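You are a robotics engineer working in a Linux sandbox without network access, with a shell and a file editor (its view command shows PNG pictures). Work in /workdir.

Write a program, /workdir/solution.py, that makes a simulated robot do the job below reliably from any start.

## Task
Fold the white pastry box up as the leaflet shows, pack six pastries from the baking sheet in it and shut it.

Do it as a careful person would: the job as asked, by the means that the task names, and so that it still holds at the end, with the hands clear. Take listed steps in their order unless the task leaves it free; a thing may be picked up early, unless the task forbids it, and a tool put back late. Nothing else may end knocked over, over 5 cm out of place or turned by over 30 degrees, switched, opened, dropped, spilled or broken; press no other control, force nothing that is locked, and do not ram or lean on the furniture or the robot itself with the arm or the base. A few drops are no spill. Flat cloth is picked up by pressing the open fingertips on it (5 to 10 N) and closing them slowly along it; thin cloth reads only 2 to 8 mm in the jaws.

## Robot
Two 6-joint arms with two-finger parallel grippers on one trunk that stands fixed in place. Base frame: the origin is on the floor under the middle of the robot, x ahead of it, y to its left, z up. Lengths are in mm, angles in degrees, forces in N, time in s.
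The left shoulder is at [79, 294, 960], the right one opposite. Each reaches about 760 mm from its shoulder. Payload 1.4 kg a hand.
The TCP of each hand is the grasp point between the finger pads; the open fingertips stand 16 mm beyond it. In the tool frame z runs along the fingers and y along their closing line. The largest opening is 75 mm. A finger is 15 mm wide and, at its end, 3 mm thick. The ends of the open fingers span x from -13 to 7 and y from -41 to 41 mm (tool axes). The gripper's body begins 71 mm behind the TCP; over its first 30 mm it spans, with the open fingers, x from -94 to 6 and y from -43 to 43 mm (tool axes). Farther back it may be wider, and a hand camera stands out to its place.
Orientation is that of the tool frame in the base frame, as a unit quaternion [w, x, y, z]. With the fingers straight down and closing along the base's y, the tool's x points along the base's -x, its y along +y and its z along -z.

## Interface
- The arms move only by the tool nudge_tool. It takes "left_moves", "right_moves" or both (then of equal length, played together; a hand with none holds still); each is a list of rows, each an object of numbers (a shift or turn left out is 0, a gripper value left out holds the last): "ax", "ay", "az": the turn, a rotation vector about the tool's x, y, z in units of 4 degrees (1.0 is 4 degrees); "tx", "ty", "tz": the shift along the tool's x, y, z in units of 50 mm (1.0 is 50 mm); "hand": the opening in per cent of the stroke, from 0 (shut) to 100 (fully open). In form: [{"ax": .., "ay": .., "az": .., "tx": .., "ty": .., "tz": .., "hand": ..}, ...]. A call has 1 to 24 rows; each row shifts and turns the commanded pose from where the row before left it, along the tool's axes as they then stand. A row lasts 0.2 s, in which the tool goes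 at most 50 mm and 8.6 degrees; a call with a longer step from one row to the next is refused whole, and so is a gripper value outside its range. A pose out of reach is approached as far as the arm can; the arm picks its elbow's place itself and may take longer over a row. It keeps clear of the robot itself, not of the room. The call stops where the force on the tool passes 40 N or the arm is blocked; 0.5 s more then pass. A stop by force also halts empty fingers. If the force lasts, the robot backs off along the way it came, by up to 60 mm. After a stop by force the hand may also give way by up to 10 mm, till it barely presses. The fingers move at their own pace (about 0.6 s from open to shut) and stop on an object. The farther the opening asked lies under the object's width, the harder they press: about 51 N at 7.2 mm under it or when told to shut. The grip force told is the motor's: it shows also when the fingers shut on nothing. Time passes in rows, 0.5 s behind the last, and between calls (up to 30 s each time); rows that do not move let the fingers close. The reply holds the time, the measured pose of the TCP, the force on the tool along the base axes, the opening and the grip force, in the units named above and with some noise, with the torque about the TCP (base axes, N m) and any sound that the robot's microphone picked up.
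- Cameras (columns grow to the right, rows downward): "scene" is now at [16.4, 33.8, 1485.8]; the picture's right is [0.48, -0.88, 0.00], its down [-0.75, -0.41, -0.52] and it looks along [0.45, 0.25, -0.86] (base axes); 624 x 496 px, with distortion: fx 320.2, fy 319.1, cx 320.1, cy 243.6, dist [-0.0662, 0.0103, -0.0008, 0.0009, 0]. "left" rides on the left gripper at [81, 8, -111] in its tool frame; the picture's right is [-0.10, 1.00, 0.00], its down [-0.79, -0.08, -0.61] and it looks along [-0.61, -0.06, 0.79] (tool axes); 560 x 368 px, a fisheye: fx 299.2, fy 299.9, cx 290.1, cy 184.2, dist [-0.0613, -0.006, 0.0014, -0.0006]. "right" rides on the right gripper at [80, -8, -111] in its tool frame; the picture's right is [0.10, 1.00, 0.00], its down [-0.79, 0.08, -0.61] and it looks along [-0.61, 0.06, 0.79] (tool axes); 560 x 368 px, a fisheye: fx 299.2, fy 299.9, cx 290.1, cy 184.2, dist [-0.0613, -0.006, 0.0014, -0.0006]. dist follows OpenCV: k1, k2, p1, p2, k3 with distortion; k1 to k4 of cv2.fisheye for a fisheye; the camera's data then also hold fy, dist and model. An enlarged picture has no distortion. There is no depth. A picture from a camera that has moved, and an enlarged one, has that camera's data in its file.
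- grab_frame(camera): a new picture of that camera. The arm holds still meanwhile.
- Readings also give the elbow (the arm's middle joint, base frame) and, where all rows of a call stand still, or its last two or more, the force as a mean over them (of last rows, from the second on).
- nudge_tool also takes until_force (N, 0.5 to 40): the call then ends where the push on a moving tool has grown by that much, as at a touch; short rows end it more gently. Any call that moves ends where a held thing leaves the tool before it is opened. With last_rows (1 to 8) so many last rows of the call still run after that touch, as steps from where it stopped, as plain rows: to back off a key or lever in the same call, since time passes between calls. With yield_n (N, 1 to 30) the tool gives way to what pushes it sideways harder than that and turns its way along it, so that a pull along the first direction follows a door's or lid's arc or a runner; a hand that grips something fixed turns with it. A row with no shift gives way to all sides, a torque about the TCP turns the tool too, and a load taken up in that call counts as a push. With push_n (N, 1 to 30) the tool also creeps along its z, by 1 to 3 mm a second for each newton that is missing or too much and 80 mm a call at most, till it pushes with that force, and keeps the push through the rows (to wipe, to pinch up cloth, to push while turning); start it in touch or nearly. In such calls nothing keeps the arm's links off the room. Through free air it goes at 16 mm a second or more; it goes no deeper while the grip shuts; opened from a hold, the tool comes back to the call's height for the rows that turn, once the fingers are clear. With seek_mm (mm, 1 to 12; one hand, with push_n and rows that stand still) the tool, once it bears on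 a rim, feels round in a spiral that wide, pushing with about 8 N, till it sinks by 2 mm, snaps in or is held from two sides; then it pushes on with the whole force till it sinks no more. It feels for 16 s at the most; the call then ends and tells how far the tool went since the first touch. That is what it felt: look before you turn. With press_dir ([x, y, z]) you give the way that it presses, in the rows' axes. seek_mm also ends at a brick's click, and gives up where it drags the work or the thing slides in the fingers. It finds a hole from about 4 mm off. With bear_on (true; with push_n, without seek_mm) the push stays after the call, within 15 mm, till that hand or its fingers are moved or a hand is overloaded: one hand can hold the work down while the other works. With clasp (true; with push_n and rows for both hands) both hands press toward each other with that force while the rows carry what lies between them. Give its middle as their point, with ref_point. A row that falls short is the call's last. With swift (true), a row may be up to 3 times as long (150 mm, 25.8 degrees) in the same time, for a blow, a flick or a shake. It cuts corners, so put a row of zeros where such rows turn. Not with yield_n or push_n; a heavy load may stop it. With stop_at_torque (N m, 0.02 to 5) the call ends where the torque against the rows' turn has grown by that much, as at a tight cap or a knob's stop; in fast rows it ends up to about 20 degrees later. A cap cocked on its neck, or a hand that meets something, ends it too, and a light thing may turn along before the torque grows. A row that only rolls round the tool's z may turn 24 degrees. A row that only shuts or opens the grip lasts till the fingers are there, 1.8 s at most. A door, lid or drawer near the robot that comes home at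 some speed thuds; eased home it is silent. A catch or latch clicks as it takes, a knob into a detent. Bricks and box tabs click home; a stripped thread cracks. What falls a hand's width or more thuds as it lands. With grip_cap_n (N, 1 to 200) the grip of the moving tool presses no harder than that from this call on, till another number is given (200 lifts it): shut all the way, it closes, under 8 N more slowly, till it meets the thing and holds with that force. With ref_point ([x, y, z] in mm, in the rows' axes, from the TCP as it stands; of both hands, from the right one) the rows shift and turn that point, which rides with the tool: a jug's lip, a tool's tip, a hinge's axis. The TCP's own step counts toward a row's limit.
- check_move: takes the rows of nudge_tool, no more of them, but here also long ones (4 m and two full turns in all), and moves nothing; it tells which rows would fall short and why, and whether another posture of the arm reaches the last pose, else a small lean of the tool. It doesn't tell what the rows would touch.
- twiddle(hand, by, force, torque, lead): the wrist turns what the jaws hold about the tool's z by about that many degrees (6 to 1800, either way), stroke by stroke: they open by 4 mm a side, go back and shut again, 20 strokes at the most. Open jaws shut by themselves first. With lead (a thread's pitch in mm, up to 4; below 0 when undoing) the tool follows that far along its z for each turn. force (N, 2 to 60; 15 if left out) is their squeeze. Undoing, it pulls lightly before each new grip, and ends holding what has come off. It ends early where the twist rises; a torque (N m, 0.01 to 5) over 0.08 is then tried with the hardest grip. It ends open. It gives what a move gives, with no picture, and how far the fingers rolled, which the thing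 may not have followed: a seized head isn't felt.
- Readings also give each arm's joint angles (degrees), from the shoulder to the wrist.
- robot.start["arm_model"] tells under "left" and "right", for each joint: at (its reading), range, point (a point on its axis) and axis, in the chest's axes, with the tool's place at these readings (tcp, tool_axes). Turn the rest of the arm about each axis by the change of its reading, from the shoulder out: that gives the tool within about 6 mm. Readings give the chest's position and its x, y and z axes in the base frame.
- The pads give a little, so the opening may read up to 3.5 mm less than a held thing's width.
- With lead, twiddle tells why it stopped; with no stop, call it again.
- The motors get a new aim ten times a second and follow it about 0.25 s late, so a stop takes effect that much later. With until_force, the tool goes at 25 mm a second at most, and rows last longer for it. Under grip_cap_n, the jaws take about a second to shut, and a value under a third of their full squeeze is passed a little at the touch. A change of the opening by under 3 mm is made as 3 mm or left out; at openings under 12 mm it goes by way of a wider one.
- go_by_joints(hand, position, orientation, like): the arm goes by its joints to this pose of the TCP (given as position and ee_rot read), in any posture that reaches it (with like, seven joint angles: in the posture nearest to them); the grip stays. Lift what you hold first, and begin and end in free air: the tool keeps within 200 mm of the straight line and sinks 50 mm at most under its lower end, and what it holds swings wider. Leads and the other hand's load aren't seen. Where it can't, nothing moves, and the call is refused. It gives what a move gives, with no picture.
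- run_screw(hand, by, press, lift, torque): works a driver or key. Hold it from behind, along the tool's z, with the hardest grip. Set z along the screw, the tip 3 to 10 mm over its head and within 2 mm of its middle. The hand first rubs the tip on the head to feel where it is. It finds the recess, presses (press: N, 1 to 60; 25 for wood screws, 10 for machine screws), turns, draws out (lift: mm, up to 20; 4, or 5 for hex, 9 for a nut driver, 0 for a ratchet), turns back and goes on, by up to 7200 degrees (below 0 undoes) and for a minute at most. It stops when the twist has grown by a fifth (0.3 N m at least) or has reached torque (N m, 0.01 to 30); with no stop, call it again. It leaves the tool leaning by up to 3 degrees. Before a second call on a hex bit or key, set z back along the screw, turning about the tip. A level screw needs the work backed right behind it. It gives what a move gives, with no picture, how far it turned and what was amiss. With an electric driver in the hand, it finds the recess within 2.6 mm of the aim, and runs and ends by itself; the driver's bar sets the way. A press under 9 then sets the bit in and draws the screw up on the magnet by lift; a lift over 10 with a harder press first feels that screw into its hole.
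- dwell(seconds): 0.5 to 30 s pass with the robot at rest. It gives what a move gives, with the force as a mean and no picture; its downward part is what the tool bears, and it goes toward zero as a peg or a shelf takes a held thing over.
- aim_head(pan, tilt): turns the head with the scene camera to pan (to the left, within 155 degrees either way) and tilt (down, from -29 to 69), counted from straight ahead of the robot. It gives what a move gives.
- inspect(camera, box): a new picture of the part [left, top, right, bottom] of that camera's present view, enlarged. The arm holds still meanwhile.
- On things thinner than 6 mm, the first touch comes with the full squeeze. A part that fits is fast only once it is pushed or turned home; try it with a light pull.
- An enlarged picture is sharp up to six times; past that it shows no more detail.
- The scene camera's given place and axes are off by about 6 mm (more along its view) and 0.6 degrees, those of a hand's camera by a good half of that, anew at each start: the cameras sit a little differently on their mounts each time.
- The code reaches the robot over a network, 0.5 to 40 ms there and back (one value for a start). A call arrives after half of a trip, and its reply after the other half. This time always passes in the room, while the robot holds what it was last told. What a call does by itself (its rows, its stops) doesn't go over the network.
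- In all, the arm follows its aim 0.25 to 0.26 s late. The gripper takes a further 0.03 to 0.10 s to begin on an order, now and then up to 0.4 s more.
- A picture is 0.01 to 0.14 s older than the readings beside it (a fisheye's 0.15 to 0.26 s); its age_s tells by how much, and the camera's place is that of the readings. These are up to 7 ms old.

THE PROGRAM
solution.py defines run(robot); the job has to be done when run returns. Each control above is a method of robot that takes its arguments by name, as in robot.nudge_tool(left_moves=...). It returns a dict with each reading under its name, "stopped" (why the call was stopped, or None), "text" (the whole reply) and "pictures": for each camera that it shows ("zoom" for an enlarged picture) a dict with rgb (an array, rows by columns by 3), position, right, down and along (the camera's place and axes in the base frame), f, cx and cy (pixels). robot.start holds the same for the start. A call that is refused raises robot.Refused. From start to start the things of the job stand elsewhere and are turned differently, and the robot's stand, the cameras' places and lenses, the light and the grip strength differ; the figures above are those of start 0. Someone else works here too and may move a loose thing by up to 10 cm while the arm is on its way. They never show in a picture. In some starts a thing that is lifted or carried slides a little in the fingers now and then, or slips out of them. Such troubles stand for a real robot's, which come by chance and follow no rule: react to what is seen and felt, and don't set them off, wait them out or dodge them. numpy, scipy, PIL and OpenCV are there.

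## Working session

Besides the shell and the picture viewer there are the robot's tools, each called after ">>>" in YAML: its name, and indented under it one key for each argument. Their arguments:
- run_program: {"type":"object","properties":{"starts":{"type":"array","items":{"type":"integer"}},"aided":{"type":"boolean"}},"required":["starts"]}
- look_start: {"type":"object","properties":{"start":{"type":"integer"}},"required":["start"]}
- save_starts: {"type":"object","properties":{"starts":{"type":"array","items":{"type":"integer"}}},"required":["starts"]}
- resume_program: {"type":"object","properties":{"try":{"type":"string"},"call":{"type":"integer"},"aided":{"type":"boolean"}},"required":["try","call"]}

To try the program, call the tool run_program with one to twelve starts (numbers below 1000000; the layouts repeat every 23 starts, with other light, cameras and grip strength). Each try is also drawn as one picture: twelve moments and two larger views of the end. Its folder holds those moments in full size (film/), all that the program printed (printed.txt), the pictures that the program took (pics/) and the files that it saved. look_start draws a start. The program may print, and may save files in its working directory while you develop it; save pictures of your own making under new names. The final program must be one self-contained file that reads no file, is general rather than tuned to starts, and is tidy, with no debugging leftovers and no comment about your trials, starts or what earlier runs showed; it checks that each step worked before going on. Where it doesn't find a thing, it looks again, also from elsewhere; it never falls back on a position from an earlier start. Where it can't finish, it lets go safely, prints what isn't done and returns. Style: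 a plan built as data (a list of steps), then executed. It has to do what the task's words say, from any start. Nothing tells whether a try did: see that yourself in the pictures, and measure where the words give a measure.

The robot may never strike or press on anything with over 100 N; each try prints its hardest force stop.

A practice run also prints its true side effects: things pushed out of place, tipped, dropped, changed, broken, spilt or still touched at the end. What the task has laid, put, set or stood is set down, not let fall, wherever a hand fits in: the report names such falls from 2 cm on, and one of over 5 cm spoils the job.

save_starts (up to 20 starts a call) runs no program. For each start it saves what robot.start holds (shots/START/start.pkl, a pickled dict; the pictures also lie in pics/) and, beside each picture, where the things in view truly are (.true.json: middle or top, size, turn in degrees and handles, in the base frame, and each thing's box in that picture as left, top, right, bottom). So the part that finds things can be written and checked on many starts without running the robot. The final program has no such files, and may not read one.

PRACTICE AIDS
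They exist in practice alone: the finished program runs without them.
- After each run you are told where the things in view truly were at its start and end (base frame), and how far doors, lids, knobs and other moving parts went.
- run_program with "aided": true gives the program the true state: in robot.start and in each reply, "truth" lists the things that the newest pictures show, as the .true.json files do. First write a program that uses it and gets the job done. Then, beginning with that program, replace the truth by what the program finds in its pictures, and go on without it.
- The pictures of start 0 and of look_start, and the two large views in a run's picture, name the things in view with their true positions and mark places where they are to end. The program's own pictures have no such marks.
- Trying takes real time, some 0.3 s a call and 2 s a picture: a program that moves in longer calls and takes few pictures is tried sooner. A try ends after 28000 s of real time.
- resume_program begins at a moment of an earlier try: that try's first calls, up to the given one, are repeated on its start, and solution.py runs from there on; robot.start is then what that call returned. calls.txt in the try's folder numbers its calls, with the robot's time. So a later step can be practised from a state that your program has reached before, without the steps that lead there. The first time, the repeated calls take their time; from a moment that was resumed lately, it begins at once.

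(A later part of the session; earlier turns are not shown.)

```bash
cd /workdir; cat src/c_box.py src/e_fold.py
```

```text
# ---------------------------------------------------------------- the blank

CARD = 2.8


@dataclass
class Panel:
    parent: str
    hinge: np.ndarray       # a point of the crease in the flat blank
    outward: np.ndarray     # from the crease into this panel
    outline: np.ndarray


def blank_panels():
    def mirrored(points):
        return [(-u, v) for u, v in points[::-1]]

    def add(name, parent, hinge, outward, outline):
        panels[name] = Panel(parent, vec(*hinge, CARD / 2), vec(*outward, 0), np.array(outline, float))

    def middle(name, parent, hinge, way, half):
        add(name, parent, (0, hinge), (0, way), half + mirrored(half))

    def pair(name, parent, hinge, outward, outline):
        add("right " + name, parent.format("right"), hinge, outward, outline)
        add("left " + name, parent.format("left"), (-hinge[0], hinge[1]), (-outward[0], outward[1]), mirrored(outline))

    panels = {}
    middle("base", None, 0, 0, [(101.5, -76.7), (101.5, 76.7)])
    pair("side", "base", (101.5, 0), (1, 0), [(101.5, -73.3), (144.6, -73.3), (144.6, 73.3), (101.5, 73.3)])
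    pair("front ear", "{} side", (124, -73.3), (0, -1),
         [(105.3, -73.3), (105.3, -128.5), (133.5, -128.5), (143, -109), (143, -73.3)])
    pair("back ear", "{} side", (124, 73.3), (0, 1), [(105.3, 73.3), (143, 73.3), (143, 104), (133, 123.6), (105.3, 123.6)])
    middle("front wall", "base", -76.7, -1, [(103, -119.7), (103, -76.7)])
    middle("wall top", "front wall", -119.7, -1, [(99.2, -126.6), (99.2, -119.7)])
    middle("inner wall", "wall top", -126.6, -1,
           [(38, -166.8), (40, -169.7), (71, -169.7), (73, -166.8), (96.3, -166.8), (99, -126.6)])
    middle("back wall", "base", 76.7, 1, [(101.7, 76.7), (101.7, 119.9)])
    middle("lid", "back wall", 119.9, 1, [(97.4, 119.9), (97.4, 263)])
    pair("lid wing", "lid", (97.3, 191), (1, 0),
         [(97.3, 126.3), (104, 129), (112, 135.5), (120, 144), (126.5, 153.5), (132.5, 164.5), (132.5, 243), (97.3, 256)])
    middle("lid flap", "lid", 263, 1, [(93, 263), (81, 298)])
    return panels


PANELS = blank_panels()
SLOTS = [np.array([(u - 18.5, -72.3), (u - 18.5, -67.4), (u + 18.5, -67.4), (u + 18.5, -72.3)]) for u in (-56.4, 56.4)]


def edge_samples(outline, step):
    """Points along a polygon's sides, with their normals to the right of the way round."""
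    points, normals = [], []
    for a, b in zip(outline, np.roll(outline, -1, axis=0)):
        length = np.linalg.norm(b - a)
        count = max(1, int(length / step)) if length >= 6 else 0
        for share in (np.arange(count) + 0.5) / max(count, 1):
            points.append(a + (b - a) * (1.5 + share * (length - 3)) / length)
            normals.append(vec(b[1] - a[1], a[0] - b[0]) / length)
    return np.reshape(points, (-1, 2)), np.reshape(normals, (-1, 2))


def within(outline, points):
    """Which of the points lie inside the polygon."""
    inside = np.zeros(points.shape[:-1], bool)
    x, y = points[..., 0], points[..., 1]
    for (ax, ay), (bx, by) in zip(outline, np.roll(outline, -1, axis=0)):
        if ay != by:
            inside ^= ((ay > y) != (by > y)) & (x < ax + (y - ay) * (bx - ax) / (by - ay))
    return inside


def cut_edges(name, step=5.0):
    """Samples of a panel's cut edges (not its creases), with outward normals, in the flat blank."""
    points, normals = edge_samples(PANELS[name].outline, step)
    free = ~np.any([within(panel.outline, points + normals) for panel in PANELS.values()], axis=0)
    parts = [(points[free], normals[free])] + [edge_samples(slot, step) for slot in SLOTS if name == "base"]
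    return tuple(np.vstack(column) for column in zip(*parts))


CUTS = {name: cut_edges(name) for name in PANELS}


def face_points(name, step=7.0):
    outline = PANELS[name].outline
    grid = np.stack(np.meshgrid(*map(np.arange, outline.min(0) + 1, outline.max(0), (step, step))), -1).reshape(-1, 2)
    points = np.vstack([grid[within(outline, grid)], edge_samples(outline, step)[0]])
    return np.column_stack([points, np.full(len(points), CARD / 2)])


FACES = {name: face_points(name) for name in PANELS}


@dataclass
class Crease:
    """A crease in the base frame; a panel at 0 degrees lies `out` from it and at 90 degrees `up`."""
    origin: np.ndarray
    out: np.ndarray
    up: np.ndarray

    @property
    def axis(self):
        return cross(self.out, self.up)

    def way(self, angle):
        return np.cos(np.radians(angle)) * self.out + np.sin(np.radians(angle)) * self.up

    def point(self, angle, radius):
        return self.origin + radius * self.way(angle)

    def slid(self, along):
        return replace(self, origin=self.origin + along * self.axis)


@dataclass
class Box:
    """Where the box lies and how far each crease is folded."""
    x: float
    y: float
    yaw: float
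    folds: dict = field(default_factory=dict)

    @property
    def axes(self):
        return turn(Z * self.yaw)

    def at(self, u, v=None, w=0.0):
        """A point of the box frame in the base frame."""
        local = u if v is None else vec(u, v, w)
        return local @ self.axes.T + vec(self.x, self.y, TABLE)

    def local(self, points):
        return (points - vec(self.x, self.y, TABLE)) @ self.axes

    def toward(self, other, share):
        return replace(self, x=self.x + (other.x - self.x) * share, y=self.y + (other.y - self.y) * share,
                       yaw=self.yaw + wrap(other.yaw - self.yaw) * share)

    def folded(self, changes):
        return replace(self, folds={**self.folds, **changes})

    def placement(self, name):
        """The turn and shift that take a panel from the flat blank to its place in the base frame."""
        panel = PANELS[name]
        if panel.parent is None:
            return self.axes, vec(self.x, self.y, TABLE)
        axes, shift = self.placement(panel.parent)
        fold = turn(cross(panel.outward, Z) * self.fold(name))
        return axes @ fold, shift + axes @ (panel.hinge - fold @ panel.hinge)

    def crease(self, name):
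        panel = PANELS[name]
        axes, shift = self.placement(panel.parent)
        return Crease(axes @ panel.hinge + shift, axes @ panel.outward, axes @ Z)

    def fold(self, name):
        return self.folds.get(name, 0.0)

    def on(self, name, points):
        """Points of a panel, given in the flat blank, in the base frame."""
        axes, shift = self.placement(name)
        return np.asarray(points, float) @ axes.T + shift

    def cloud(self, *left_out):
        """Points all over the panels that stand off the table."""
        points = np.vstack([self.on(name, FACES[name]) for name in PANELS if name not in left_out])
        return points[points[:, 2] > TABLE + 12]


def lifted(points, height):
    return np.column_stack([points, np.full(len(points), height)])


FLAT_POINTS = lifted(np.vstack([points for points, _ in CUTS.values()]), CARD)
FLAT_NORMALS = lifted(np.vstack([normals for _, normals in CUTS.values()]), 0.0)



# ---------------------------------------------------------------- moves of the hands

HOVER = TABLE + 110


def finger(side, gap):
    return TIP + Y * side * gap / 2


def above(aim, height=HOVER):
    return aim.shifted(Z * max(height - aim.point[2], 0), force=np.zeros(3))


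def park_aim(arm):
    return Aim(vec(290, arm.side * 520, TABLE + 200), downward(arm.side * 35, 15), STROKE)


@dataclass
class Grasp:
    """Where and how the fingers pinch a panel."""
    name: str
    length: float
    side: int
    along: float = 0.0
    slant: float = 0.0
    depth: float = 14.0

    def aim(self, box, fold, push=0.0, moment=0.0):
        crease = box.crease(self.name).slid(self.along)
        inward = crease.axis * np.sin(np.radians(self.slant)) - crease.way(fold) * np.cos(np.radians(self.slant))
        return Aim(crease.point(fold, self.length), frame(inward, self.side * crease.way(fold + 90)), 0,
                   TIP - Z * self.depth, -Z * push, crease.axis * moment)

    def entry(self, box, fold):
        """The open fingers astride the edge of the panel as it now stands."""
        angle, crease = box.fold(self.name), box.crease(self.name).slid(self.along)
        aside = self.depth * np.tan(np.radians(fold - angle))
        return replace(self.aim(box, fold), point=crease.point(angle, self.length) + crease.way(fold + 90) * aside / 2, gap=22 + aside)


class Job:
    def __init__(self, body, eyes, box):
        self.body, self.eyes, self.box = body, eyes, box
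        self.left, self.right = body.arms

    def look(self, tag=''):
        self.box = self.eyes.look(self.box, tag)
        return self.box

    def expect(self, name, angle):
        self.box = self.box.folded({name: angle})

    def rise(self, arm, height=HOVER):
        self.body.go(arm, above(arm.aim, height))

    def park(self, arm):
        self.body.travel({arm: park_aim(arm)})

    def hold_still(self, seconds):
        self.body.take(self.body.robot.dwell(seconds=seconds))

    def press(self, arm, aim):
        """Come down gently on the aim's point and take up its force."""
        free = replace(aim, force=np.zeros(3))
        self.body.go(arm, free.shifted(Z * 9))
        self.body.go(arm, free, aim, pace=6)

    def unpress(self, arm, height=TABLE + 70):
        """Take the force off where the hand now is, then lift it."""
        here = replace(arm.aim, point=arm.pose(arm.aim.at)[0])
        self.body.go(arm, replace(here, force=np.zeros(3)).shifted(Z * 2), pace=15)
        self.rise(arm, height)

    def lever(self, crease, length, angle, to=90, most=40, force=17, stay=2):
        """Prise a panel up by its edge while the other fingertip holds the card down behind its crease."""
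        arm, flat = self.left, angle < 5
        back = 8.5 if flat else min(40, STROKE - 7 - length * np.cos(np.radians(angle)))
        anchor = crease.origin - back * crease.out + Z * (CARD / 2)

        def reach(fold):
            edge = crease.point(fold, length) - anchor
            return np.hypot(edge @ crease.out, edge[2]), np.arctan2(edge[2], edge @ crease.out)

        span, rise = reach(angle)
        height = span * np.sin(rise + (np.arcsin(CARD / span) if flat else 0))
        stroke = [(np.degrees(rise - np.arcsin(height / span)), np.sqrt(span ** 2 - height ** 2))
                  for span, rise in map(reach, np.arange(angle, to + 1, 5))]
        stroke = [(lean, gap) for lean, gap in stroke if lean <= most]
        wide = min(STROKE, stroke[0][1] + 9)

        def aim(side, lean, gap, spread, push):
            axes = turn(crease.axis * lean) @ frame(-Z, side * crease.out)
            return Aim(anchor + Z, axes, gap, finger(-side, spread), -push * Z)

        (first, opening), (last, _) = stroke[0], stroke[-1]
        side = arm.best([1, -1], lambda way: [aim(way, lean, wide, wide, force) for lean in (first - 1, last)])
        self.body.travel({arm: above(aim(side, first - 1, wide, wide, 0), TABLE + 70)})
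        self.press(arm, aim(side, first - 1, wide, wide, force))
        self.body.go(arm, aim(side, first, opening - 9, opening, force), rest=2, grip_cap_n=15 if flat else 9)
        log('  lever', angle, 'back', back, 'gap', arm.gap, 'exp', vec(*stroke[0]), arm.miss())
        tight = opening - arm.gap + (6 if flat else 2.5)
        self.body.go(arm, *[aim(side, lean, gap - tight, gap, force) for lean, gap in stroke[1::2] + stroke[-1:]], pace=20)
        log('    gap', arm.gap, 'exp', vec(*stroke[-1]), arm.miss(), arm.push())
        self.look('  in')
        if stay:
            self.hold_still(stay)
        self.body.go(arm, aim(side, last, STROKE, STROKE, 0.6 * force), aim(side, last, STROKE, STROKE, 0), pace=15, rest=1)
        self.rise(arm, TABLE + 70)

    def pinch(self, arm, entry, held=None, grip=25):
        """Go in along the fingers and shut them on the card."""
        self.body.go(arm, entry.shifted(-entry.axes[:, 2] * 30), entry, pace=20)
        self.body.go(arm, replace(entry, gap=0), rest=1, grip_cap_n=grip)
        self.body.go(arm, replace(held or entry, gap=0), rest=2, pace=8)
        log('  pinch', arm.gap, arm.miss(), arm.push())
        if not 1.2 < arm.gap < 6:
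            raise Failed("the fingers missed the card")

    def take(self, name, length, then, folds=(35, 45, 55, 65, 75, 90), depth=14.0, things=None):
        """Pinch a panel by its edge so that the aims of then(grasp) are in reach."""
        arm, box, angle = self.left, self.box, self.box.fold(name)
        width = 25 if "lid" in name else 42

        def aims(option):
            grasp, fold = option
            entry = grasp.entry(box, fold)
            return [entry.shifted(-entry.axes[:, 2] * 30), entry, grasp.aim(box, fold)] + then(grasp)

        options = [(Grasp(name, length, side, along, slant, depth), max(fold, angle)) for fold in folds if fold <= angle + 38
                   for slant in (0, 20, -20, 35, -35) for along in (0, width, -width) for side in (1, -1)]
        grasp, fold = option = arm.best(options, aims, things=things)
        log('  take', option)
        over, entry, held = aims(option)[:3]
        self.body.travel({arm: above(over, TABLE + 70)})
        self.pinch(arm, entry, held)
        self.expect(name, fold)
        return grasp

    def swing(self, grasp, to, push=3, moment=0.0):
        """Fold the pinched panel to that angle."""
        first = self.box.fold(grasp.name)
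        self.body.go(self.left, *[grasp.aim(self.box, fold, push, moment) for fold in np.linspace(first, to, 2 + int(abs(to - first) / 15))[1:]], pace=20)
        self.expect(grasp.name, to)

    def carry(self, grasp, poses):
        """Move the box over the table by the pinched panel."""
        aims, fold = [], self.box.fold(grasp.name)
        for pose in poses:
            steps = 1 + int(abs(wrap(pose.yaw - self.box.yaw)) / 10)
            aims += [grasp.aim(self.box.toward(pose, share), fold) for share in np.arange(1, steps + 1) / steps]
            self.box = self.box.toward(pose, 1)
        self.body.go(self.left, grasp.aim(self.box, fold) if not aims else aims[0], *aims[1:], pace=25)

    def drop(self, grasp):
        aim = grasp.aim(self.box, self.box.fold(grasp.name))
        self.body.go(self.left, aim)
        self.body.go(self.left, *[replace(aim, gap=40)] * 3, aim.shifted(-aim.axes[:, 2] * 45, gap=40))

    def prise(self, name, hinge, edge, enough):
        """Lever a flat panel's edge up till it rests at that angle about the crease of the panel `hinge`."""
        for _ in range(6):
            box = self.look(name)
            crease = box.folded({PANELS[hinge].parent: 0}).crease(hinge)
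            reach = box.on(name, edge) - crease.origin
            length, angle = np.hypot(reach @ crease.out, reach[2]), np.degrees(np.arctan2(reach[2], reach @ crease.out))
            if angle >= enough:
                return
            crease = crease.slid(-25 * np.sign(crease.axis @ (crease.origin - self.left.points[0])))
            self.lever(crease, length, angle, most=34 if angle < 5 else 40)
            self.expect(name, box.fold(name) + 14)
< truncated lines 349-377 >
...4)
        self.body.go(arm, *[replace(last, gap=30)] * 3, last.shifted(-last.axes[:, 2] * 40, gap=30))
        self.box = box.toward(then, 1)
        self.expect(name, 0.55 * to)

    def hold(self, arm, spots, others, force=9, leans=(30, 40, 50)):
        """Press the box on the table with the shut fingers, clear of the other hand's aims."""
        def aims(option):
            spot, lean, swing, roll = option
            point = self.box.at(*spot, CARD)
            away = turn(Z * swing) @ unit((point - arm.points[0]) * vec(1, 1, 0))
            axes = frame(away * np.sin(np.radians(lean)) - Z * np.cos(np.radians(lean)), cross(Z, away)) @ turn(Z * roll)
            corners = TIP + np.array([(x, y, 0) for x in (-5, 6) for y in (-2.5, 2.5)])
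            aim = Aim(point, axes, 0, corners[np.argmin(corners @ axes[2])], -Z * force)
            return [above(aim, TABLE + 70), aim]

        if arm.aim.force.any():
            if cKDTree(np.vstack([aim.hull() for aim in others])).query(arm.aim.hull())[0].min() > 35:
                return
            self.unpress(arm, TABLE + 70)
        options = [(spot, lean, swing, roll) for lean in leans for swing in (0, 25, -25, 70, -70)
                   for roll in (0, 180, 90, -90) for spot in spots]
        option = arm.best(options, aims, others + [self.body.other(arm).aim], self.box.cloud())
        over, aim = aims(option)
        self.body.travel({arm: over})
        self.press(arm, aim)
        log('  hold', option, arm.miss(), 'F', arm.push())

    def twist(self, name, spot, to, seconds=8, push=0):
        """Pinch an ear from above, stand its side upright and roll the hand about its crease."""
        arm, angle = self.left, self.box.fold(name)
        upright = self.box.folded({PANELS[name].parent: 89})

        def aim(side, fold, gap=0, force=0):
            box = upright.folded({name: fold})
            return Aim(box.on(name, spot), frame(-Z, side * box.crease(name).way(fold + 90)), gap, TIP - vec(7, 0, 11), -Z * force)

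        def arc(side, first, last):
            return [aim(side, fold, force=push) for fold in np.linspace(first, last, 2 + int(abs(last - first) / 14))]

        side = arm.best([1, -1], lambda way: [aim(way, angle).shifted(Z * 35)] + arc(way, angle, to)[::2] + [aim(way, to)])
        entry = replace(aim(side, angle, 26), point=self.box.on(name, spot))
        path = arm.swing_to(entry.shifted(Z * 35)) + arc(side, angle, to)
        self.hold(self.right, [(u, v) for v in (-140, -155) for u in (0, -45, 45, -80, 80)], path)
        self.body.travel({arm: entry.shifted(Z * 35)})
        self.pinch(arm, entry, aim(side, angle))
        self.body.go(arm, *arc(side, angle, to), pace=20)
        log('  twisted', arm.miss(), arm.push(), turn_of(arm.pose()[1] @ arm.aim.axes.T))
        self.hold_still(seconds)
        self.look(' twisted')
        rest = 0.57 * to + 5
        self.body.go(arm, *arc(side, to, rest), aim(side, rest), pace=20)
        self.body.go(arm, *[aim(side, rest, 24)] * 3, aim(side, rest, 24).shifted(Z * 35))
        self.expect(name, 0.57 * to)

    def roll_over(self):
        """Push the inner wall over with one fingertip, then squeeze it against the front wall."""
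        arm, box, rest = self.right, self.box, self.box.fold("front wall")
        crease = box.crease("front wall")
        stages = [(rest, 0, 0, 15, 0), (75, 3, 2, 15, 1.5), (88, 10, 8, 15, 3.5), (89, 25, 13, 17, 5), (90, 44, 13, 20, 6), (90, 62, 15, 23, 7.5),
                  (90, 80, 18, 23, 10), (90, 92, 26, 20, 12), (90, 94, 42, 16, 11), (90, 92, 62, 8, 6), (90, 90, 90, 0, 2)]

        def aim(option, front, top, inner, tilt, force):
            u, side, lean = option
            folded = box.folded({"front wall": front, "wall top": top, "inner wall": inner})
            point, way = folded.on("inner wall", (u, -153, 0)), crease.way(front + top + inner + 90)
            axes = turn(-crease.axis * tilt) @ turn(box.axes[:, 1] * lean) @ frame(-Z, -side * crease.out)
            gap = 62 if top < 85 else (CARD / 2 + (crease.origin - point) @ crease.out) / np.cos(np.radians(tilt)) + 8 * (inner < 30)
            return Aim(point, axes, gap, finger(side, gap) + X * (6 if axes[2, 0] < 0 else -5), force * (way if top < 70 else -Z))

        def aims(option):
            path = [aim(option, *stage) for stage in stages]
            near = path[0].shifted(crease.out * 22)
            return [near.shifted(Z * 50), near] + path

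        options = [(u, side, lean) for lean in (-20, -30, -40) for u in (0, -25, -55) for side in (1, -1)]
        option = arm.best(options, lambda option: aims(option)[::2],
                          things=box.cloud("front wall", "wall top", "inner wall", "left front ear", "right front ear"))
        log('  roll', option)
        path = aims(option)
        self.hold(self.left, [(u, 35) for u in (0, 30, -30)], path, 18, (12, 20))
        self.body.travel({arm: path[0]})
        self.body.go(arm, *path[1:3], pace=15, grip_cap_n=25)
        gain = 1.0
        for stage, aim in zip(stages[1:], path[3:]):
            self.body.insist(arm, replace(aim, force=aim.force * gain), pace=8)
            log('  ', stage, 'gain', gain, 'miss', arm.miss() @ box.axes, 'F', arm.push() @ box.axes, 'gap', arm.gap, aim.gap)
            self.look(' roll')
            if aim.gap == 62:
                gain = np.clip(0.5 * gain + 0.5 * (arm.push() @ unit(aim.force)) / np.linalg.norm(aim.force), 0.6, 1.8)
        self.body.insist(arm, replace(arm.aim, gap=0), rest=3, grip_cap_n=200)
        self.look(' squeezed')
        log(arm.gap, arm.miss())
        base = replace(arm.aim.about(TIP), point=arm.pose()[0])
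        for cap, push in ((25, 20), (14, 20), (200, 0)):
            self.body.insist(arm, replace(base, force=-Z * push), rest=3, grip_cap_n=cap, pace=12)
            log(cap, push, arm.gap, arm.miss(), arm.push(), self.body.reply['right_gripper_force'])
            self.look(' pushed')
        self.body.go(arm, *[replace(arm.aim.about(TIP * vec(1, 0, 1)), gap=30, force=np.zeros(3))] * 3)
        self.body.go(arm, arm.aim.shifted(-arm.aim.axes[:, 2] * 60))

    def crease_flap(self, name, moment, to, seconds):
        """Pinch a flap of the raised lid, lay the lid on the table and bend the flap well over."""
        arm, box = self.left, self.box
        flat = box.folded({"back wall": 0, "lid": 0})
        grasp = self.take(name, 35.1, lambda grasp: [grasp.aim(flat, fold, 8, moment) for fold in (60, 105, min(to, 150))], (25, 36), 12,
                          flat.cloud(name, "lid"))
        start, raised = self.box.fold(name), box.fold("back wall")
        self.body.go(arm, *[grasp.aim(flat.folded({"back wall": raised * (1 - share)}), start + (70 - start) * share, 6 * share, moment * share)
                            for share in (0.33, 0.67, 1)], pace=20, grip_cap_n=200)
        self.box = flat.folded({name: 70})
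        self.swing(grasp, to, 8, moment)
        log('   ', arm.miss() @ box.axes, arm.push() @ box.axes)
        self.look(' swung')
        self.hold_still(seconds)
        self.box = flat.folded({name: to})
        self.swing(grasp, 0.58 * to + 3, 2)
        self.box = box.folded({name: 0.58 * to})
        self.drop(grasp)
        self.rise(arm, TABLE + 130)

    def iron(self, name, length, moment, seconds):
        """Press a standing flap flat with the sloping edge of the shut fingers."""
        arm, box = self.left, self.box
        flat = box.folded({"back wall": 0, "lid": 0})
        rest = box.fold(name)

        def aim(option, shape, fold, slope=0, share=0.0):
            along, lean = option
            crease, level = shape.crease(name).slid(along), flat.crease(name)
            axes = turn(level.axis * 28) @ turn(level.out * lean) @ frame(-Z, cross(-Z, level.out))
            return Aim(crease.point(fold, length), axes, 0, vec(-14, 0, 4), share * 1000 * moment / length * level.way(270 - slope))

        def aims(option):
            touch = aim(option, box, rest)
            return [touch.shifted(Z * 35), touch, aim(option, flat, rest, 10, 0.3)] + [
                aim(option, flat, *stage) for stage in ((rest + 12, 21, 1.4), (118, 21, 1.25), (145, 18, 1.15), (165, 10, 1.4), (176, 3, 2))]

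        option = arm.best([(along, lean) for lean in (0, 12, -12) for along in (0, 25, -25)], aims)
        log('  iron', option)
        over, *path = aims(option)
        self.body.travel({arm: above(over, TABLE + 130)})
        self.body.go(arm, over, path[0], pace=15)
        for step in path[1:]:
            self.body.insist(arm, step, pace=12)
            log('   ', arm.miss() @ box.axes, arm.push() @ box.axes)
            self.look(' iron')
        self.hold_still(seconds)
        self.body.go(arm, *[aim(option, flat, *stage) for stage in ((165, 10, 0.9), (140, 15, 0.55), (115, 10, 0.25), (100, 0, 0))],
                     aim(option, box, 100), over, pace=14)
        self.box = box.folded({name: 100})

    def on_flap(self, u, wall, lid, flap, radius):
        """A point on the flap's outer face, and the force there that holds lid and flap at these angles."""
        shape = self.box.folded({"back wall": wall, "lid": lid, "lid flap": flap})
        point, axis = shape.on("lid flap", (u, 263 + radius, 0)), shape.crease("lid").axis
        hinge = shape.crease("lid" if wall > 80 else "back wall").origin
        levers = [cross(axis, point - origin) / 1000 for origin in (hinge, shape.crease("lid flap").origin)]
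        normal = shape.crease("lid flap").way(flap + 90)
        if flap < self.box.fold("lid flap") + 14:
            return point, normal * 0.28 / (levers[0] @ normal)
        return point, np.linalg.solve(levers + [axis], [0.3, min(0.31, 0.0066 * (flap - self.box.fold("lid flap"))), 0])

    def shut(self):
        """Swing the lid over by its flap, then tuck the flap in with one hand while the other backs the box."""
        left, right, box = self.left, self.right, self.box
        crease, rest, flap = box.crease("back wall"), box.fold("back wall"), box.fold("lid flap")
        raising = [(rest, 0, flap, 28), (36, 1, flap + 6, 28), (56, 3, flap + 7, 28), (74, 7, flap + 7, 28), (84, 16, flap + 8, 25),
                   (88, 30, flap + 8, 20), (89, 46, flap + 8, 15)]
        tucking = [(89, 46, flap + 12), (89, 53, flap + 18), (90, 59, flap + 28), (90, 65, 94), (90, 70, 104), (90, 76, 105), (90, 81, 101)]

        def clamp(option):
            u, lean = option
            axes = turn(box.axes[:, 1] * lean) @ frame(-Z, box.axes[:, 1])
            aim = Aim(box.at(u, -73.3, 26), axes, 26)
            return [aim.shifted(-axes[:, 2] * 45), aim]

        def lifts(option):
            u, side, lean = option
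            aims = []
            for *folds, tilt in raising:
                point, force = self.on_flap(u, *folds, 16)
                axes = turn(-crease.axis * tilt) @ turn(box.axes[:, 1] * lean) @ frame(-Z, side * crease.out)
                aims.append(Aim(point, axes, 0, TIP - Y * side * 2, force * bool(aims)))
            near = aims[0].shifted(crease.out * 18)
            return [near.shifted(Z * 45), near] + aims

        def tucks(option):
            u, tilt, lean, side = option
            axes = turn(box.axes[:, 1] * lean) @ turn(crease.axis * tilt) @ frame(-Z, side * crease.out)
            at = TIP + X * (5 if axes[2, 0] < 0 else -4)
            aims = [Aim(point, axes, 0, at, force) for point, force in (self.on_flap(u, *folds, 22) for folds in tucking)]
            return [aims[0].shifted(Z * 25 - crease.out * 40, force=np.zeros(3)), aims[0].shifted(Z * 12, force=np.zeros(3))] + aims

        def backs(tilt):
            axes = turn(-crease.axis * tilt) @ frame(-Z, cross(-Z, crease.out))
            aims = [Aim(box.at(tuck[0], 78, 44), axes, 50, vec(-19, 0, -2), -(aim.force @ crease.out) * (crease.out + 0.3 * Z)) for aim in tucks(tuck)[2:]]
            return [aims[0].shifted(Z * 70 + crease.out * 30, force=np.zeros(3)), aims[0].shifted(crease.out * 20, force=np.zeros(3))] + aims

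        over, held = clamp(right.best([(u, lean) for lean in (-35, -25, -45) for u in (-60, -40, -78)], clamp,
                                      things=box.on("left side", FACES["left side"])))
        tuck = right.best([(-25, tilt, lean, side) for tilt in (40, 50, 30) for lean in (-15, -30) for side in (1, -1)], lambda option: tucks(option)[::2])
        lift = left.best([(u, side, lean) for lean in (0, -12) for u in (50, 30) for side in (1, -1)], lifts, [over, held] + tucks(tuck)[:3])
        back = left.best([25, 35, 15], lambda option: backs(option)[::2], tucks(tuck)[2:])
        log('  shut', tuck, lift, back)
        path = lifts(lift)
        self.body.travel({right: above(over, TABLE + 100), left: above(path[0], TABLE + 150)})
        self.body.go(right, over, held, pace=20)
        self.body.go(right, replace(held, gap=0), rest=1, grip_cap_n=40)
        self.body.go(right, replace(held, gap=0, force=-4 * Z), pace=10)
        self.body.go(left, *path[:3], pace=20)
        for stage, aim in zip(raising[1:], path[3:]):
            self.body.insist(left, aim, pace=12)
            log('  ', stage, 'miss', left.miss() @ box.axes, 'F', left.push() @ box.axes, aim.force @ box.axes)
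            self.look(' lift')
            if stage[0] == 84:
                away = held.shifted(Z * 12 - held.axes[:, 2] * 20)
                self.body.go(right, held, held, held, away, away.shifted(Z * 30 + crease.out * -60))
                self.look(' free')
        pushes, stops = tucks(tuck), backs(back)
        self.body.travel({right: pushes[0]})
        self.body.go(right, *pushes[1:3], pace=12)
        self.look(' both')
        self.body.go(left, left.aim.shifted(Z * 10, force=np.zeros(3)), left.aim.shifted(Z * 30 + crease.out * 60, force=np.zeros(3)), pace=15)
        self.look(' handed')
        self.body.travel({left: stops[0]})
        self.body.go(left, *stops[1:3], pace=15)
        self.look(' backed')
        for stage, push, stop in zip(tucking[1:], pushes[3:], stops[3:]):
            self.body.move({right: [push], left: [stop]}, pace=10)
            log('  ', stage, 'miss', right.miss() @ box.axes, left.miss() @ box.axes, 'F', right.push() @ box.axes, left.push() @ box.axes, push.force @ box.axes)
            self.look(' tuck')
        free = {arm: replace(arm.aim, force=np.zeros(3)) for arm in (left, right)}
        self.body.move({right: [free[right], free[right].shifted(Z * 10 - crease.out * 25), pushes[0].shifted(-crease.out * 80)],
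                        left: [free[left], stops[1], stops[0]]}, pace=12)
        self.look(' tucked')
        home = Aim(self.box.at(0, -50, 46), downward(0, 0), 0, force=-Z * 15)
        self.body.travel({left: above(home, TABLE + 110)})
        self.body.go(left, home.shifted(Z * 30, force=np.zeros(3)), home.shifted(Z * 10, force=-4 * Z), home, pace=10)
        self.hold_still(10)
        self.look(' pressed')
        self.unpress(left, TABLE + 150)
```

```bash
cd /workdir; sed -n 170,205p src/e_fold.py; echo ------; cat dev/x5.py dev/xr.py dev/devlib.py dev/fake.py dev/off.py dev/mk dev/lg
```

```text
            crease = crease.slid(-25 * np.sign(crease.axis @ (crease.origin - self.left.points[0])))
            self.lever(crease, length, angle, most=34 if angle < 5 else 40)
            self.expect(name, box.fold(name) + 14)

    def tip_up(self, name, stage, then, to=91, seconds=10, push=7):
        """Hold the box by a side and tip it onto its flat front or back wall, so that the table folds that wall."""
        arm, box, crease = self.left, self.box, stage.crease(name)

        def grasp(option):
            wall, slant, inside = option
            way = np.sign(stage.crease(wall).axis @ crease.out)
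            side = 1 if (Grasp(wall, 43.1, 1).aim(stage, 89).axes[:, 0] @ crease.out) < 0 else -1
            return Grasp(wall, 43.1, side, way * (76.7 - inside), way * slant, 25)

        def tipped(option, angle, force=push):
            return grasp(option).aim(stage, 89).turned(crease.origin, -crease.axis * angle, force=-Z * force)

        def aims(option):
            entry = replace(grasp(option).entry(box, 89), gap=26)
            return [entry.shifted(-entry.axes[:, 2] * 40), entry, grasp(option).aim(box, 89), grasp(option).aim(then, 89)] + [
                tipped(option, angle) for angle in np.linspace(0, to, 7)]

        option = arm.best([(wall, slant, 56) for slant in (38, 42, 34) for wall in ("left side", "right side")], aims)
        over, entry, held, last, *path = aims(option)
        log('  tip', option)
        self.body.travel({arm: above(over, TABLE + 90)})
        self.body.go(arm, over)
        self.pinch(arm, entry, held, grip=200)
        self.body.go(arm, tipped(option, 0, 0), pace=25)
        self.body.go(arm, *path, pace=14)
        self.hold_still(seconds)
        self.body.go(arm, *[tipped(option, share * to, force) for share, force in ((0.82, 5), (0.66, 3), (0.44, 0), (0.22, 0), (0, 0))], last, pace=14)
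        self.body.go(arm, *[replace(last, gap=30)] * 3, last.shifted(-last.axes[:, 2] * 40, gap=30))
        self.box = box.toward(then, 1)
        self.expect(name, 0.55 * to)

------
def carry_by(job,name,goal,via=()):
    g=job.take(name,43.1,lambda g:[g.aim(p,89) for p in (*via,goal)],folds=(89,)); job.carry(g,[*via,goal]); job.drop(g); job.rise(job.left)
def both(job,n,m):
    job.crease_flap(n,m,*((100,1) if 'flap' in n else (157,10))); job.look(n)
def run(robot):
    job=resume('/workdir/runs/043_start20/ck_back.pkl',robot); L=job.left; R=job.right
    carry_by(job,'right side',Box(460,245,15)); job.look(' moved')
    both(job,'lid flap',.36); save('flap',job)
    carry_by(job,'right side',Box(380,350,-90),[Box(400,300,-45)]); job.look('moved')
    both(job,'right lid wing',.25)
    carry_by(job,'left side',Box(380,250,-90)); job.look('moved')
    both(job,'left lid wing',.25); save('wings',job)
    carry_by(job,'left side',Box(410,235,8),[Box(400,280,-45)]); job.look('moved'); save('open',job)
    job.shut(); job.look('shut'); job.hold_still(30); job.look('shut')
def resume(path,robot):
    body,th=restore(path,robot)
    eyes=Oracle(body,View.of(th['scene']),Box(*th['box']),Box(*th.get('true',(400,192,-70))))
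    return Job(body,eyes,Box(*th.get('now',th['box']),th.get('folds',{})))
def save(name,job):
    e=job.eyes; p=lambda b:(b.x,b.y,b.yaw)
    checkpoint(name,job.body,scene=e.scene.lens,box=p(e.cal),true=p(e.true),now=p(job.box),folds=job.box.folds)
def move(job,goal,n='right side'):
    a=job.box.fold(n); g=job.take(n,43.1,lambda g:[g.aim(goal,89)],folds=(89,)); job.carry(g,[goal]); job.drop(g)

# ---- development helpers
import pickle, os, json, time
DRY=os.getcwd()=='/tmp/dry'
np.set_printoptions(precision=1,suppress=True,linewidth=220)
def r1(x): return round(float(x),1) if isinstance(x,(float,np.floating)) else x
def log(*a):
    with open('log.txt','a') as f: f.write(' '.join(str(r1(x)) for x in a)+'\n')
class Counted:
    def __init__(s,robot,n=0): s._r=robot; s.n=n; s.start=robot.start; s.Refused=robot.Refused; s.truth={}; s.note(robot.start)
    def note(s,r):
        s.fresh={}
        for t in r.get('truth') or []:
            n=t['name']; n=n[17:] if n.startswith('white pastry box ') else n
            s.truth[n]=t; s.fresh[n]=t
    def __getattr__(s,k):
        f=getattr(s._r,k)
        def g(**kw):
            s.n+=1; r=f(**kw)
            if r.get('pictures'): s.note(r)
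            return r
        return g
    def __getstate__(s): return {}
    def __setstate__(s,d): pass
def true_box(robot):
    t=robot.truth['white pastry box']
    return Box(t['centre'][0],t['centre'][1],t['yaw'],{k:v['now'] for k,v in robot.truth.items() if 'now' in v})
def checkpoint(name,body,**things):
    r=body.robot; body.robot=None; rep=body.reply; body.reply=None
    d=dict(n=r.n,truth=r.truth,arms=[{k:(vars(v) if isinstance(v,Aim) else v) for k,v in vars(a).items()} for a in body.arms],things=things)
    pickle.dump(d,open(f'ck_{name}.pkl','wb')); body.robot=r; body.reply=rep; log('CHECKPOINT',name,'call',r.n)
def restore(path,robot):
    d=pickle.load(open(path,'rb')); body=Body.__new__(Body); arms=[]
    for v in d['arms']:
        a=Arm.__new__(Arm); vars(a).update(v); a.aim=Aim(**v['aim']); arms.append(a)
    body.left,body.right=arms; body.arms=tuple(arms); body.robot=Counted(robot,d['n']); body.robot.truth=d['truth']; body.reply=robot.start
    return body,d['things']
def peek(body,point,half=60):
    "zoomed scene picture round a point, for the true state"
    u=body.scene.pixels(point); body.robot.inspect(camera='scene',box=[int(u[0]-half),int(u[1]-half*.8),int(u[0]+half),int(u[1]+half*.8)])
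    f=body.robot.fresh; b=f.get('white pastry box')
    return {k:v['now'] for k,v in f.items() if abs(v.get('now',0))>0.4},(b['centre'],b['yaw'],b['tilt']) if b else None
def exact_box(things,folds):
    "pose from the true pivots"
    t=things['white pastry box']; v=vec(t['centre'][0],t['centre'][1],t['yaw'])
    def res(p):
        b=Box(*p,folds); r=[*(p-v)*vec(1,1,1)]
        for k,h in things.items():
            if k in PANELS and 'pivot' in h and PANELS[k].parent in('base',):
                c=b.crease(k); d=np.array(h['pivot'])-c.origin; r+=[d[0],d[1]]
        return r
    return Box(*least_squares(res,v).x,folds)
class Oracle:
    "the true state in the gauge of the calibration"
    def __init__(s,body,scene,calibrated,true): s.body=body; s.scene=scene; s.cal=calibrated; s.true=true; s.box=calibrated; s.n=0
    def look(s,prior,tag=''):
        if DRY: log('look',tag); return prior
        r=s.body.robot; seen={}
        for v,h in((60,115),(-110,55),(230,55)):
            if v!=60 and not any(k not in seen for k,p in PANELS.items() if k!='base' and (p.outline[:,1].mean()<0)==(v<0)): continue
            if v!=60 and tag.startswith(' '): continue
            u=s.scene.pixels(prior.at(0,v,30)); r.inspect(camera='scene',box=[int(u[0]-h),int(u[1]-h*.8),int(u[0]+h),int(u[1]+h*.8)]); seen.update(r.fresh)
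        folds={**prior.folds,**{k:v['now'] for k,v in seen.items() if 'now' in v and k in PANELS}}
        t=exact_box(seen if 'white pastry box' in seen else r.truth,folds); p=s.cal.at(s.true.local(vec(t.x,t.y,TABLE)))
        s.box=Box(p[0],p[1],t.yaw+s.cal.yaw-s.true.yaw,folds)
        if abs(wrap(s.box.yaw-prior.yaw))>120: s.box.yaw=wrap(s.box.yaw+180)
        short=lambda k:''.join(w[0] for w in k.split())
        log(f'[{r.n} {s.body.reply["time_s"]:.0f}s] {tag}:',vec(s.box.x,s.box.y,s.box.yaw),'tilt',r.truth['white pastry box']['tilt'],' '.join(f'{short(k)}{"" if k in seen else "?"}={v:.0f}' for k,v in folds.items() if abs(v)>1.5))
        return s.box
import pickle,numpy as np,json,sys,os,time
from scipy.spatial.transform import Rotation as Ro
from scipy.spatial import cKDTree
import functools
@functools.lru_cache(200)
def _hp(gap):
    P=[]
    for z in np.arange(16,-72,-7.):
        x0=np.interp(-z,[-16,12,58,71],[-5,-28,-85,-90]); t=np.interp(-z,[-16,12,55],[2.5,6,25])
        P+=[(x,sd*(gap/2+y),z) for x in np.linspace(x0,6,7) for y in(0,t) for sd in(1,-1)]
    P+=[(x,y,z) for x in np.linspace(-94,6,8) for y in np.linspace(-45,45,7) for z in(-71,-90,-110,-135)]
    P+=[(-44+45*np.cos(a),45*np.sin(a),z) for a in np.arange(0,6.28,.4) for z in np.arange(-140,-300,-15.)]
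    P+=[(88+x,y,-120+z) for x in(-18,0,18) for y in(-25,0,25) for z in(-18,0,18)]+[(x,0,-160+x/2.2) for x in range(0,80,10)]
    return np.array(P,float)
def hand_points(gap): return _hp(round(gap))
class Fake:
    "ideal kinematic robot, to try the rows offline"
    class Refused(Exception): pass
    def __init__(s,n,poses=None):
        s.start=pickle.load(open(f'/workdir/shots/{n}/start.pkl','rb')); s.calls=0; s.rows=0
        s.start['truth']=json.load(open(f'/workdir/shots/{n}/pics/000_scene.true.json'))['things']
        s.r=dict(s.start,stopped=None,text=''); s.P={};s.M={}
        for h in('left','right'):
            w,x,y,z=s.r[h+'_ee_rot']; R=Ro.from_quat([x,y,z,w]).as_matrix(); p=np.array(s.r[h+'_position'],float); s.P[h]=[p,R]; c=s.start['pictures'][h]
            s.M[h]={k:R.T@(c[k]-(p if k=='position' else 0)) for k in('position','right','down','along')}
    def nudge_tool(s,**kw):
        s.calls+=1; n=0; track={}
        for h in('left','right'):
            p,R=s.P[h]; rows=kw.get(h+'_moves',[]); track[h]=[(p,R)]; n=max(n,len(rows)); assert len(rows)<=24
            for r in rows:
                t=np.array([r.get(k,0) for k in('tx','ty','tz')])*50.; a=np.array([r.get(k,0) for k in('ax','ay','az')])*4.
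                assert np.linalg.norm(t)<=50 and np.linalg.norm(a)<=8.6,(t,a)
                p=p+R@t; R=R@Ro.from_rotvec(np.radians(a)).as_matrix()
                if 'hand' in r: s.r[h+'_finger_gap']=max(2.5,r['hand']*.75)
                track[h].append((p,R))
            s.P[h]=[p,R]; x,y,z,w=Ro.from_matrix(R).as_quat(); s.r[h+'_position']=p; s.r[h+'_ee_rot']=[w,x,y,z]
        worst=[1e9]*3
        for i in range(1,n+1):
            pts={}
            for h in track:
                p,R=track[h][min(i,len(track[h])-1)]; pts[h]=hand_points(s.r[h+'_finger_gap'])@R.T+p; P=pts[h]; B=P[hand_points(0)[:,2]<-30]
                worst[1]=min(worst[1],B[:,2].min()-740); worst[2]=min(worst[2],np.maximum(P[:,0]-150,P[:,2]-895).min())
            worst[0]=min(worst[0],cKDTree(pts['left']).query(pts['right'])[0].min())
        if worst[0]<25 or worst[1]<8 or worst[2]<15:
            with open('log.txt','a') as f: f.write(f'  !! call {s.calls}: hands {worst[0]:.0f} table {worst[1]:.0f} plate {worst[2]:.0f}\n')
        s.rows+=n; s.r['time_s']+=.5+.2*n
        return dict(s.r,pictures={})
    def dwell(s,**k): return dict(s.r,pictures={})
    def aim_head(s,**k): return dict(s.r,pictures={})
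    def grab_frame(s,camera):
        c=dict(s.start['pictures'][camera])
        if camera!='scene':
            p,R=s.P[camera]
            for k,v in s.M[camera].items(): c[k]=R@v+(p if k=='position' else 0)
        return dict(pictures={camera:c},truth=s.start['truth'],text='',stopped=None)
    def inspect(s,camera,box): return dict(pictures={'zoom':s.grab_frame(camera)['pictures'][camera]},truth=s.start['truth'],text='',stopped=None)
if __name__=='__main__':
    os.makedirs('/tmp/dry',exist_ok=True); os.chdir('/tmp/dry'); open('log.txt','w')
    exec(open('/workdir/solution.py').read())
    def _read(self,reply):
        w,x,y,z=reply[self.name+'_ee_rot']; self.note(np.array(reply[self.name+'_position'],float),Rotation.from_quat([x,y,z,w]).as_matrix(),self.told if hasattr(self,'told') else np.array(reply[self.name+'_joint angles'],float)[JOINTS]); self.gap=float(reply[self.name+'_finger_gap'])
    Arm.read=_read
    _rf=Arm.row_for
    Arm.row_for=lambda self,q,torque,gap:_rf(self,q,torque*0,gap)
    f=Fake(int(sys.argv[1])); _restore=restore
    def restore(path,robot):
        b,th=_restore(path,robot)
        for a in b.arms: f.P[a.name]=list(a.chain(a.told)[:2])
        b.take(f.nudge_tool()); return b,th
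    t=time.time(); run(f); print('dry ok',f.calls,'calls',f.rows,'rows',round(f.r['time_s']),'s; cpu',round(time.time()-t,1))
"offline: the program's parts with an ideal robot"
import sys,os,glob
sys.path.insert(0,'/workdir/dev')
from fake import Fake
os.makedirs('/tmp/dry',exist_ok=True); os.chdir('/tmp/dry')
for f in sorted(glob.glob('/workdir/src/[a-z]_*.py'))+['/workdir/dev/devlib.py']: exec(compile(open(f).read(),f,'exec'))
def offline(n=20): return Body(Counted(Fake(n)))
#!/bin/bash
cd /workdir; cat src/[a-z]_*.py dev/devlib.py $(for f in "$@"; do echo dev/$f; done) > solution.py; python3 -c "import ast,sys;exec(compile(open('solution.py').read(),'solution.py','exec'))" && echo built
#!/bin/bash
# last log, without the folds named by the first argument
d=$(ls -d /workdir/runs/*|tail -${2:-1}|head -1); date -u +%H:%M; sed -E "s/ (${1:-zz})\??=-?[0-9]+//g; s/Grasp\(name=|length=|, depth//g" $d/log.txt | cut -c1-170
```

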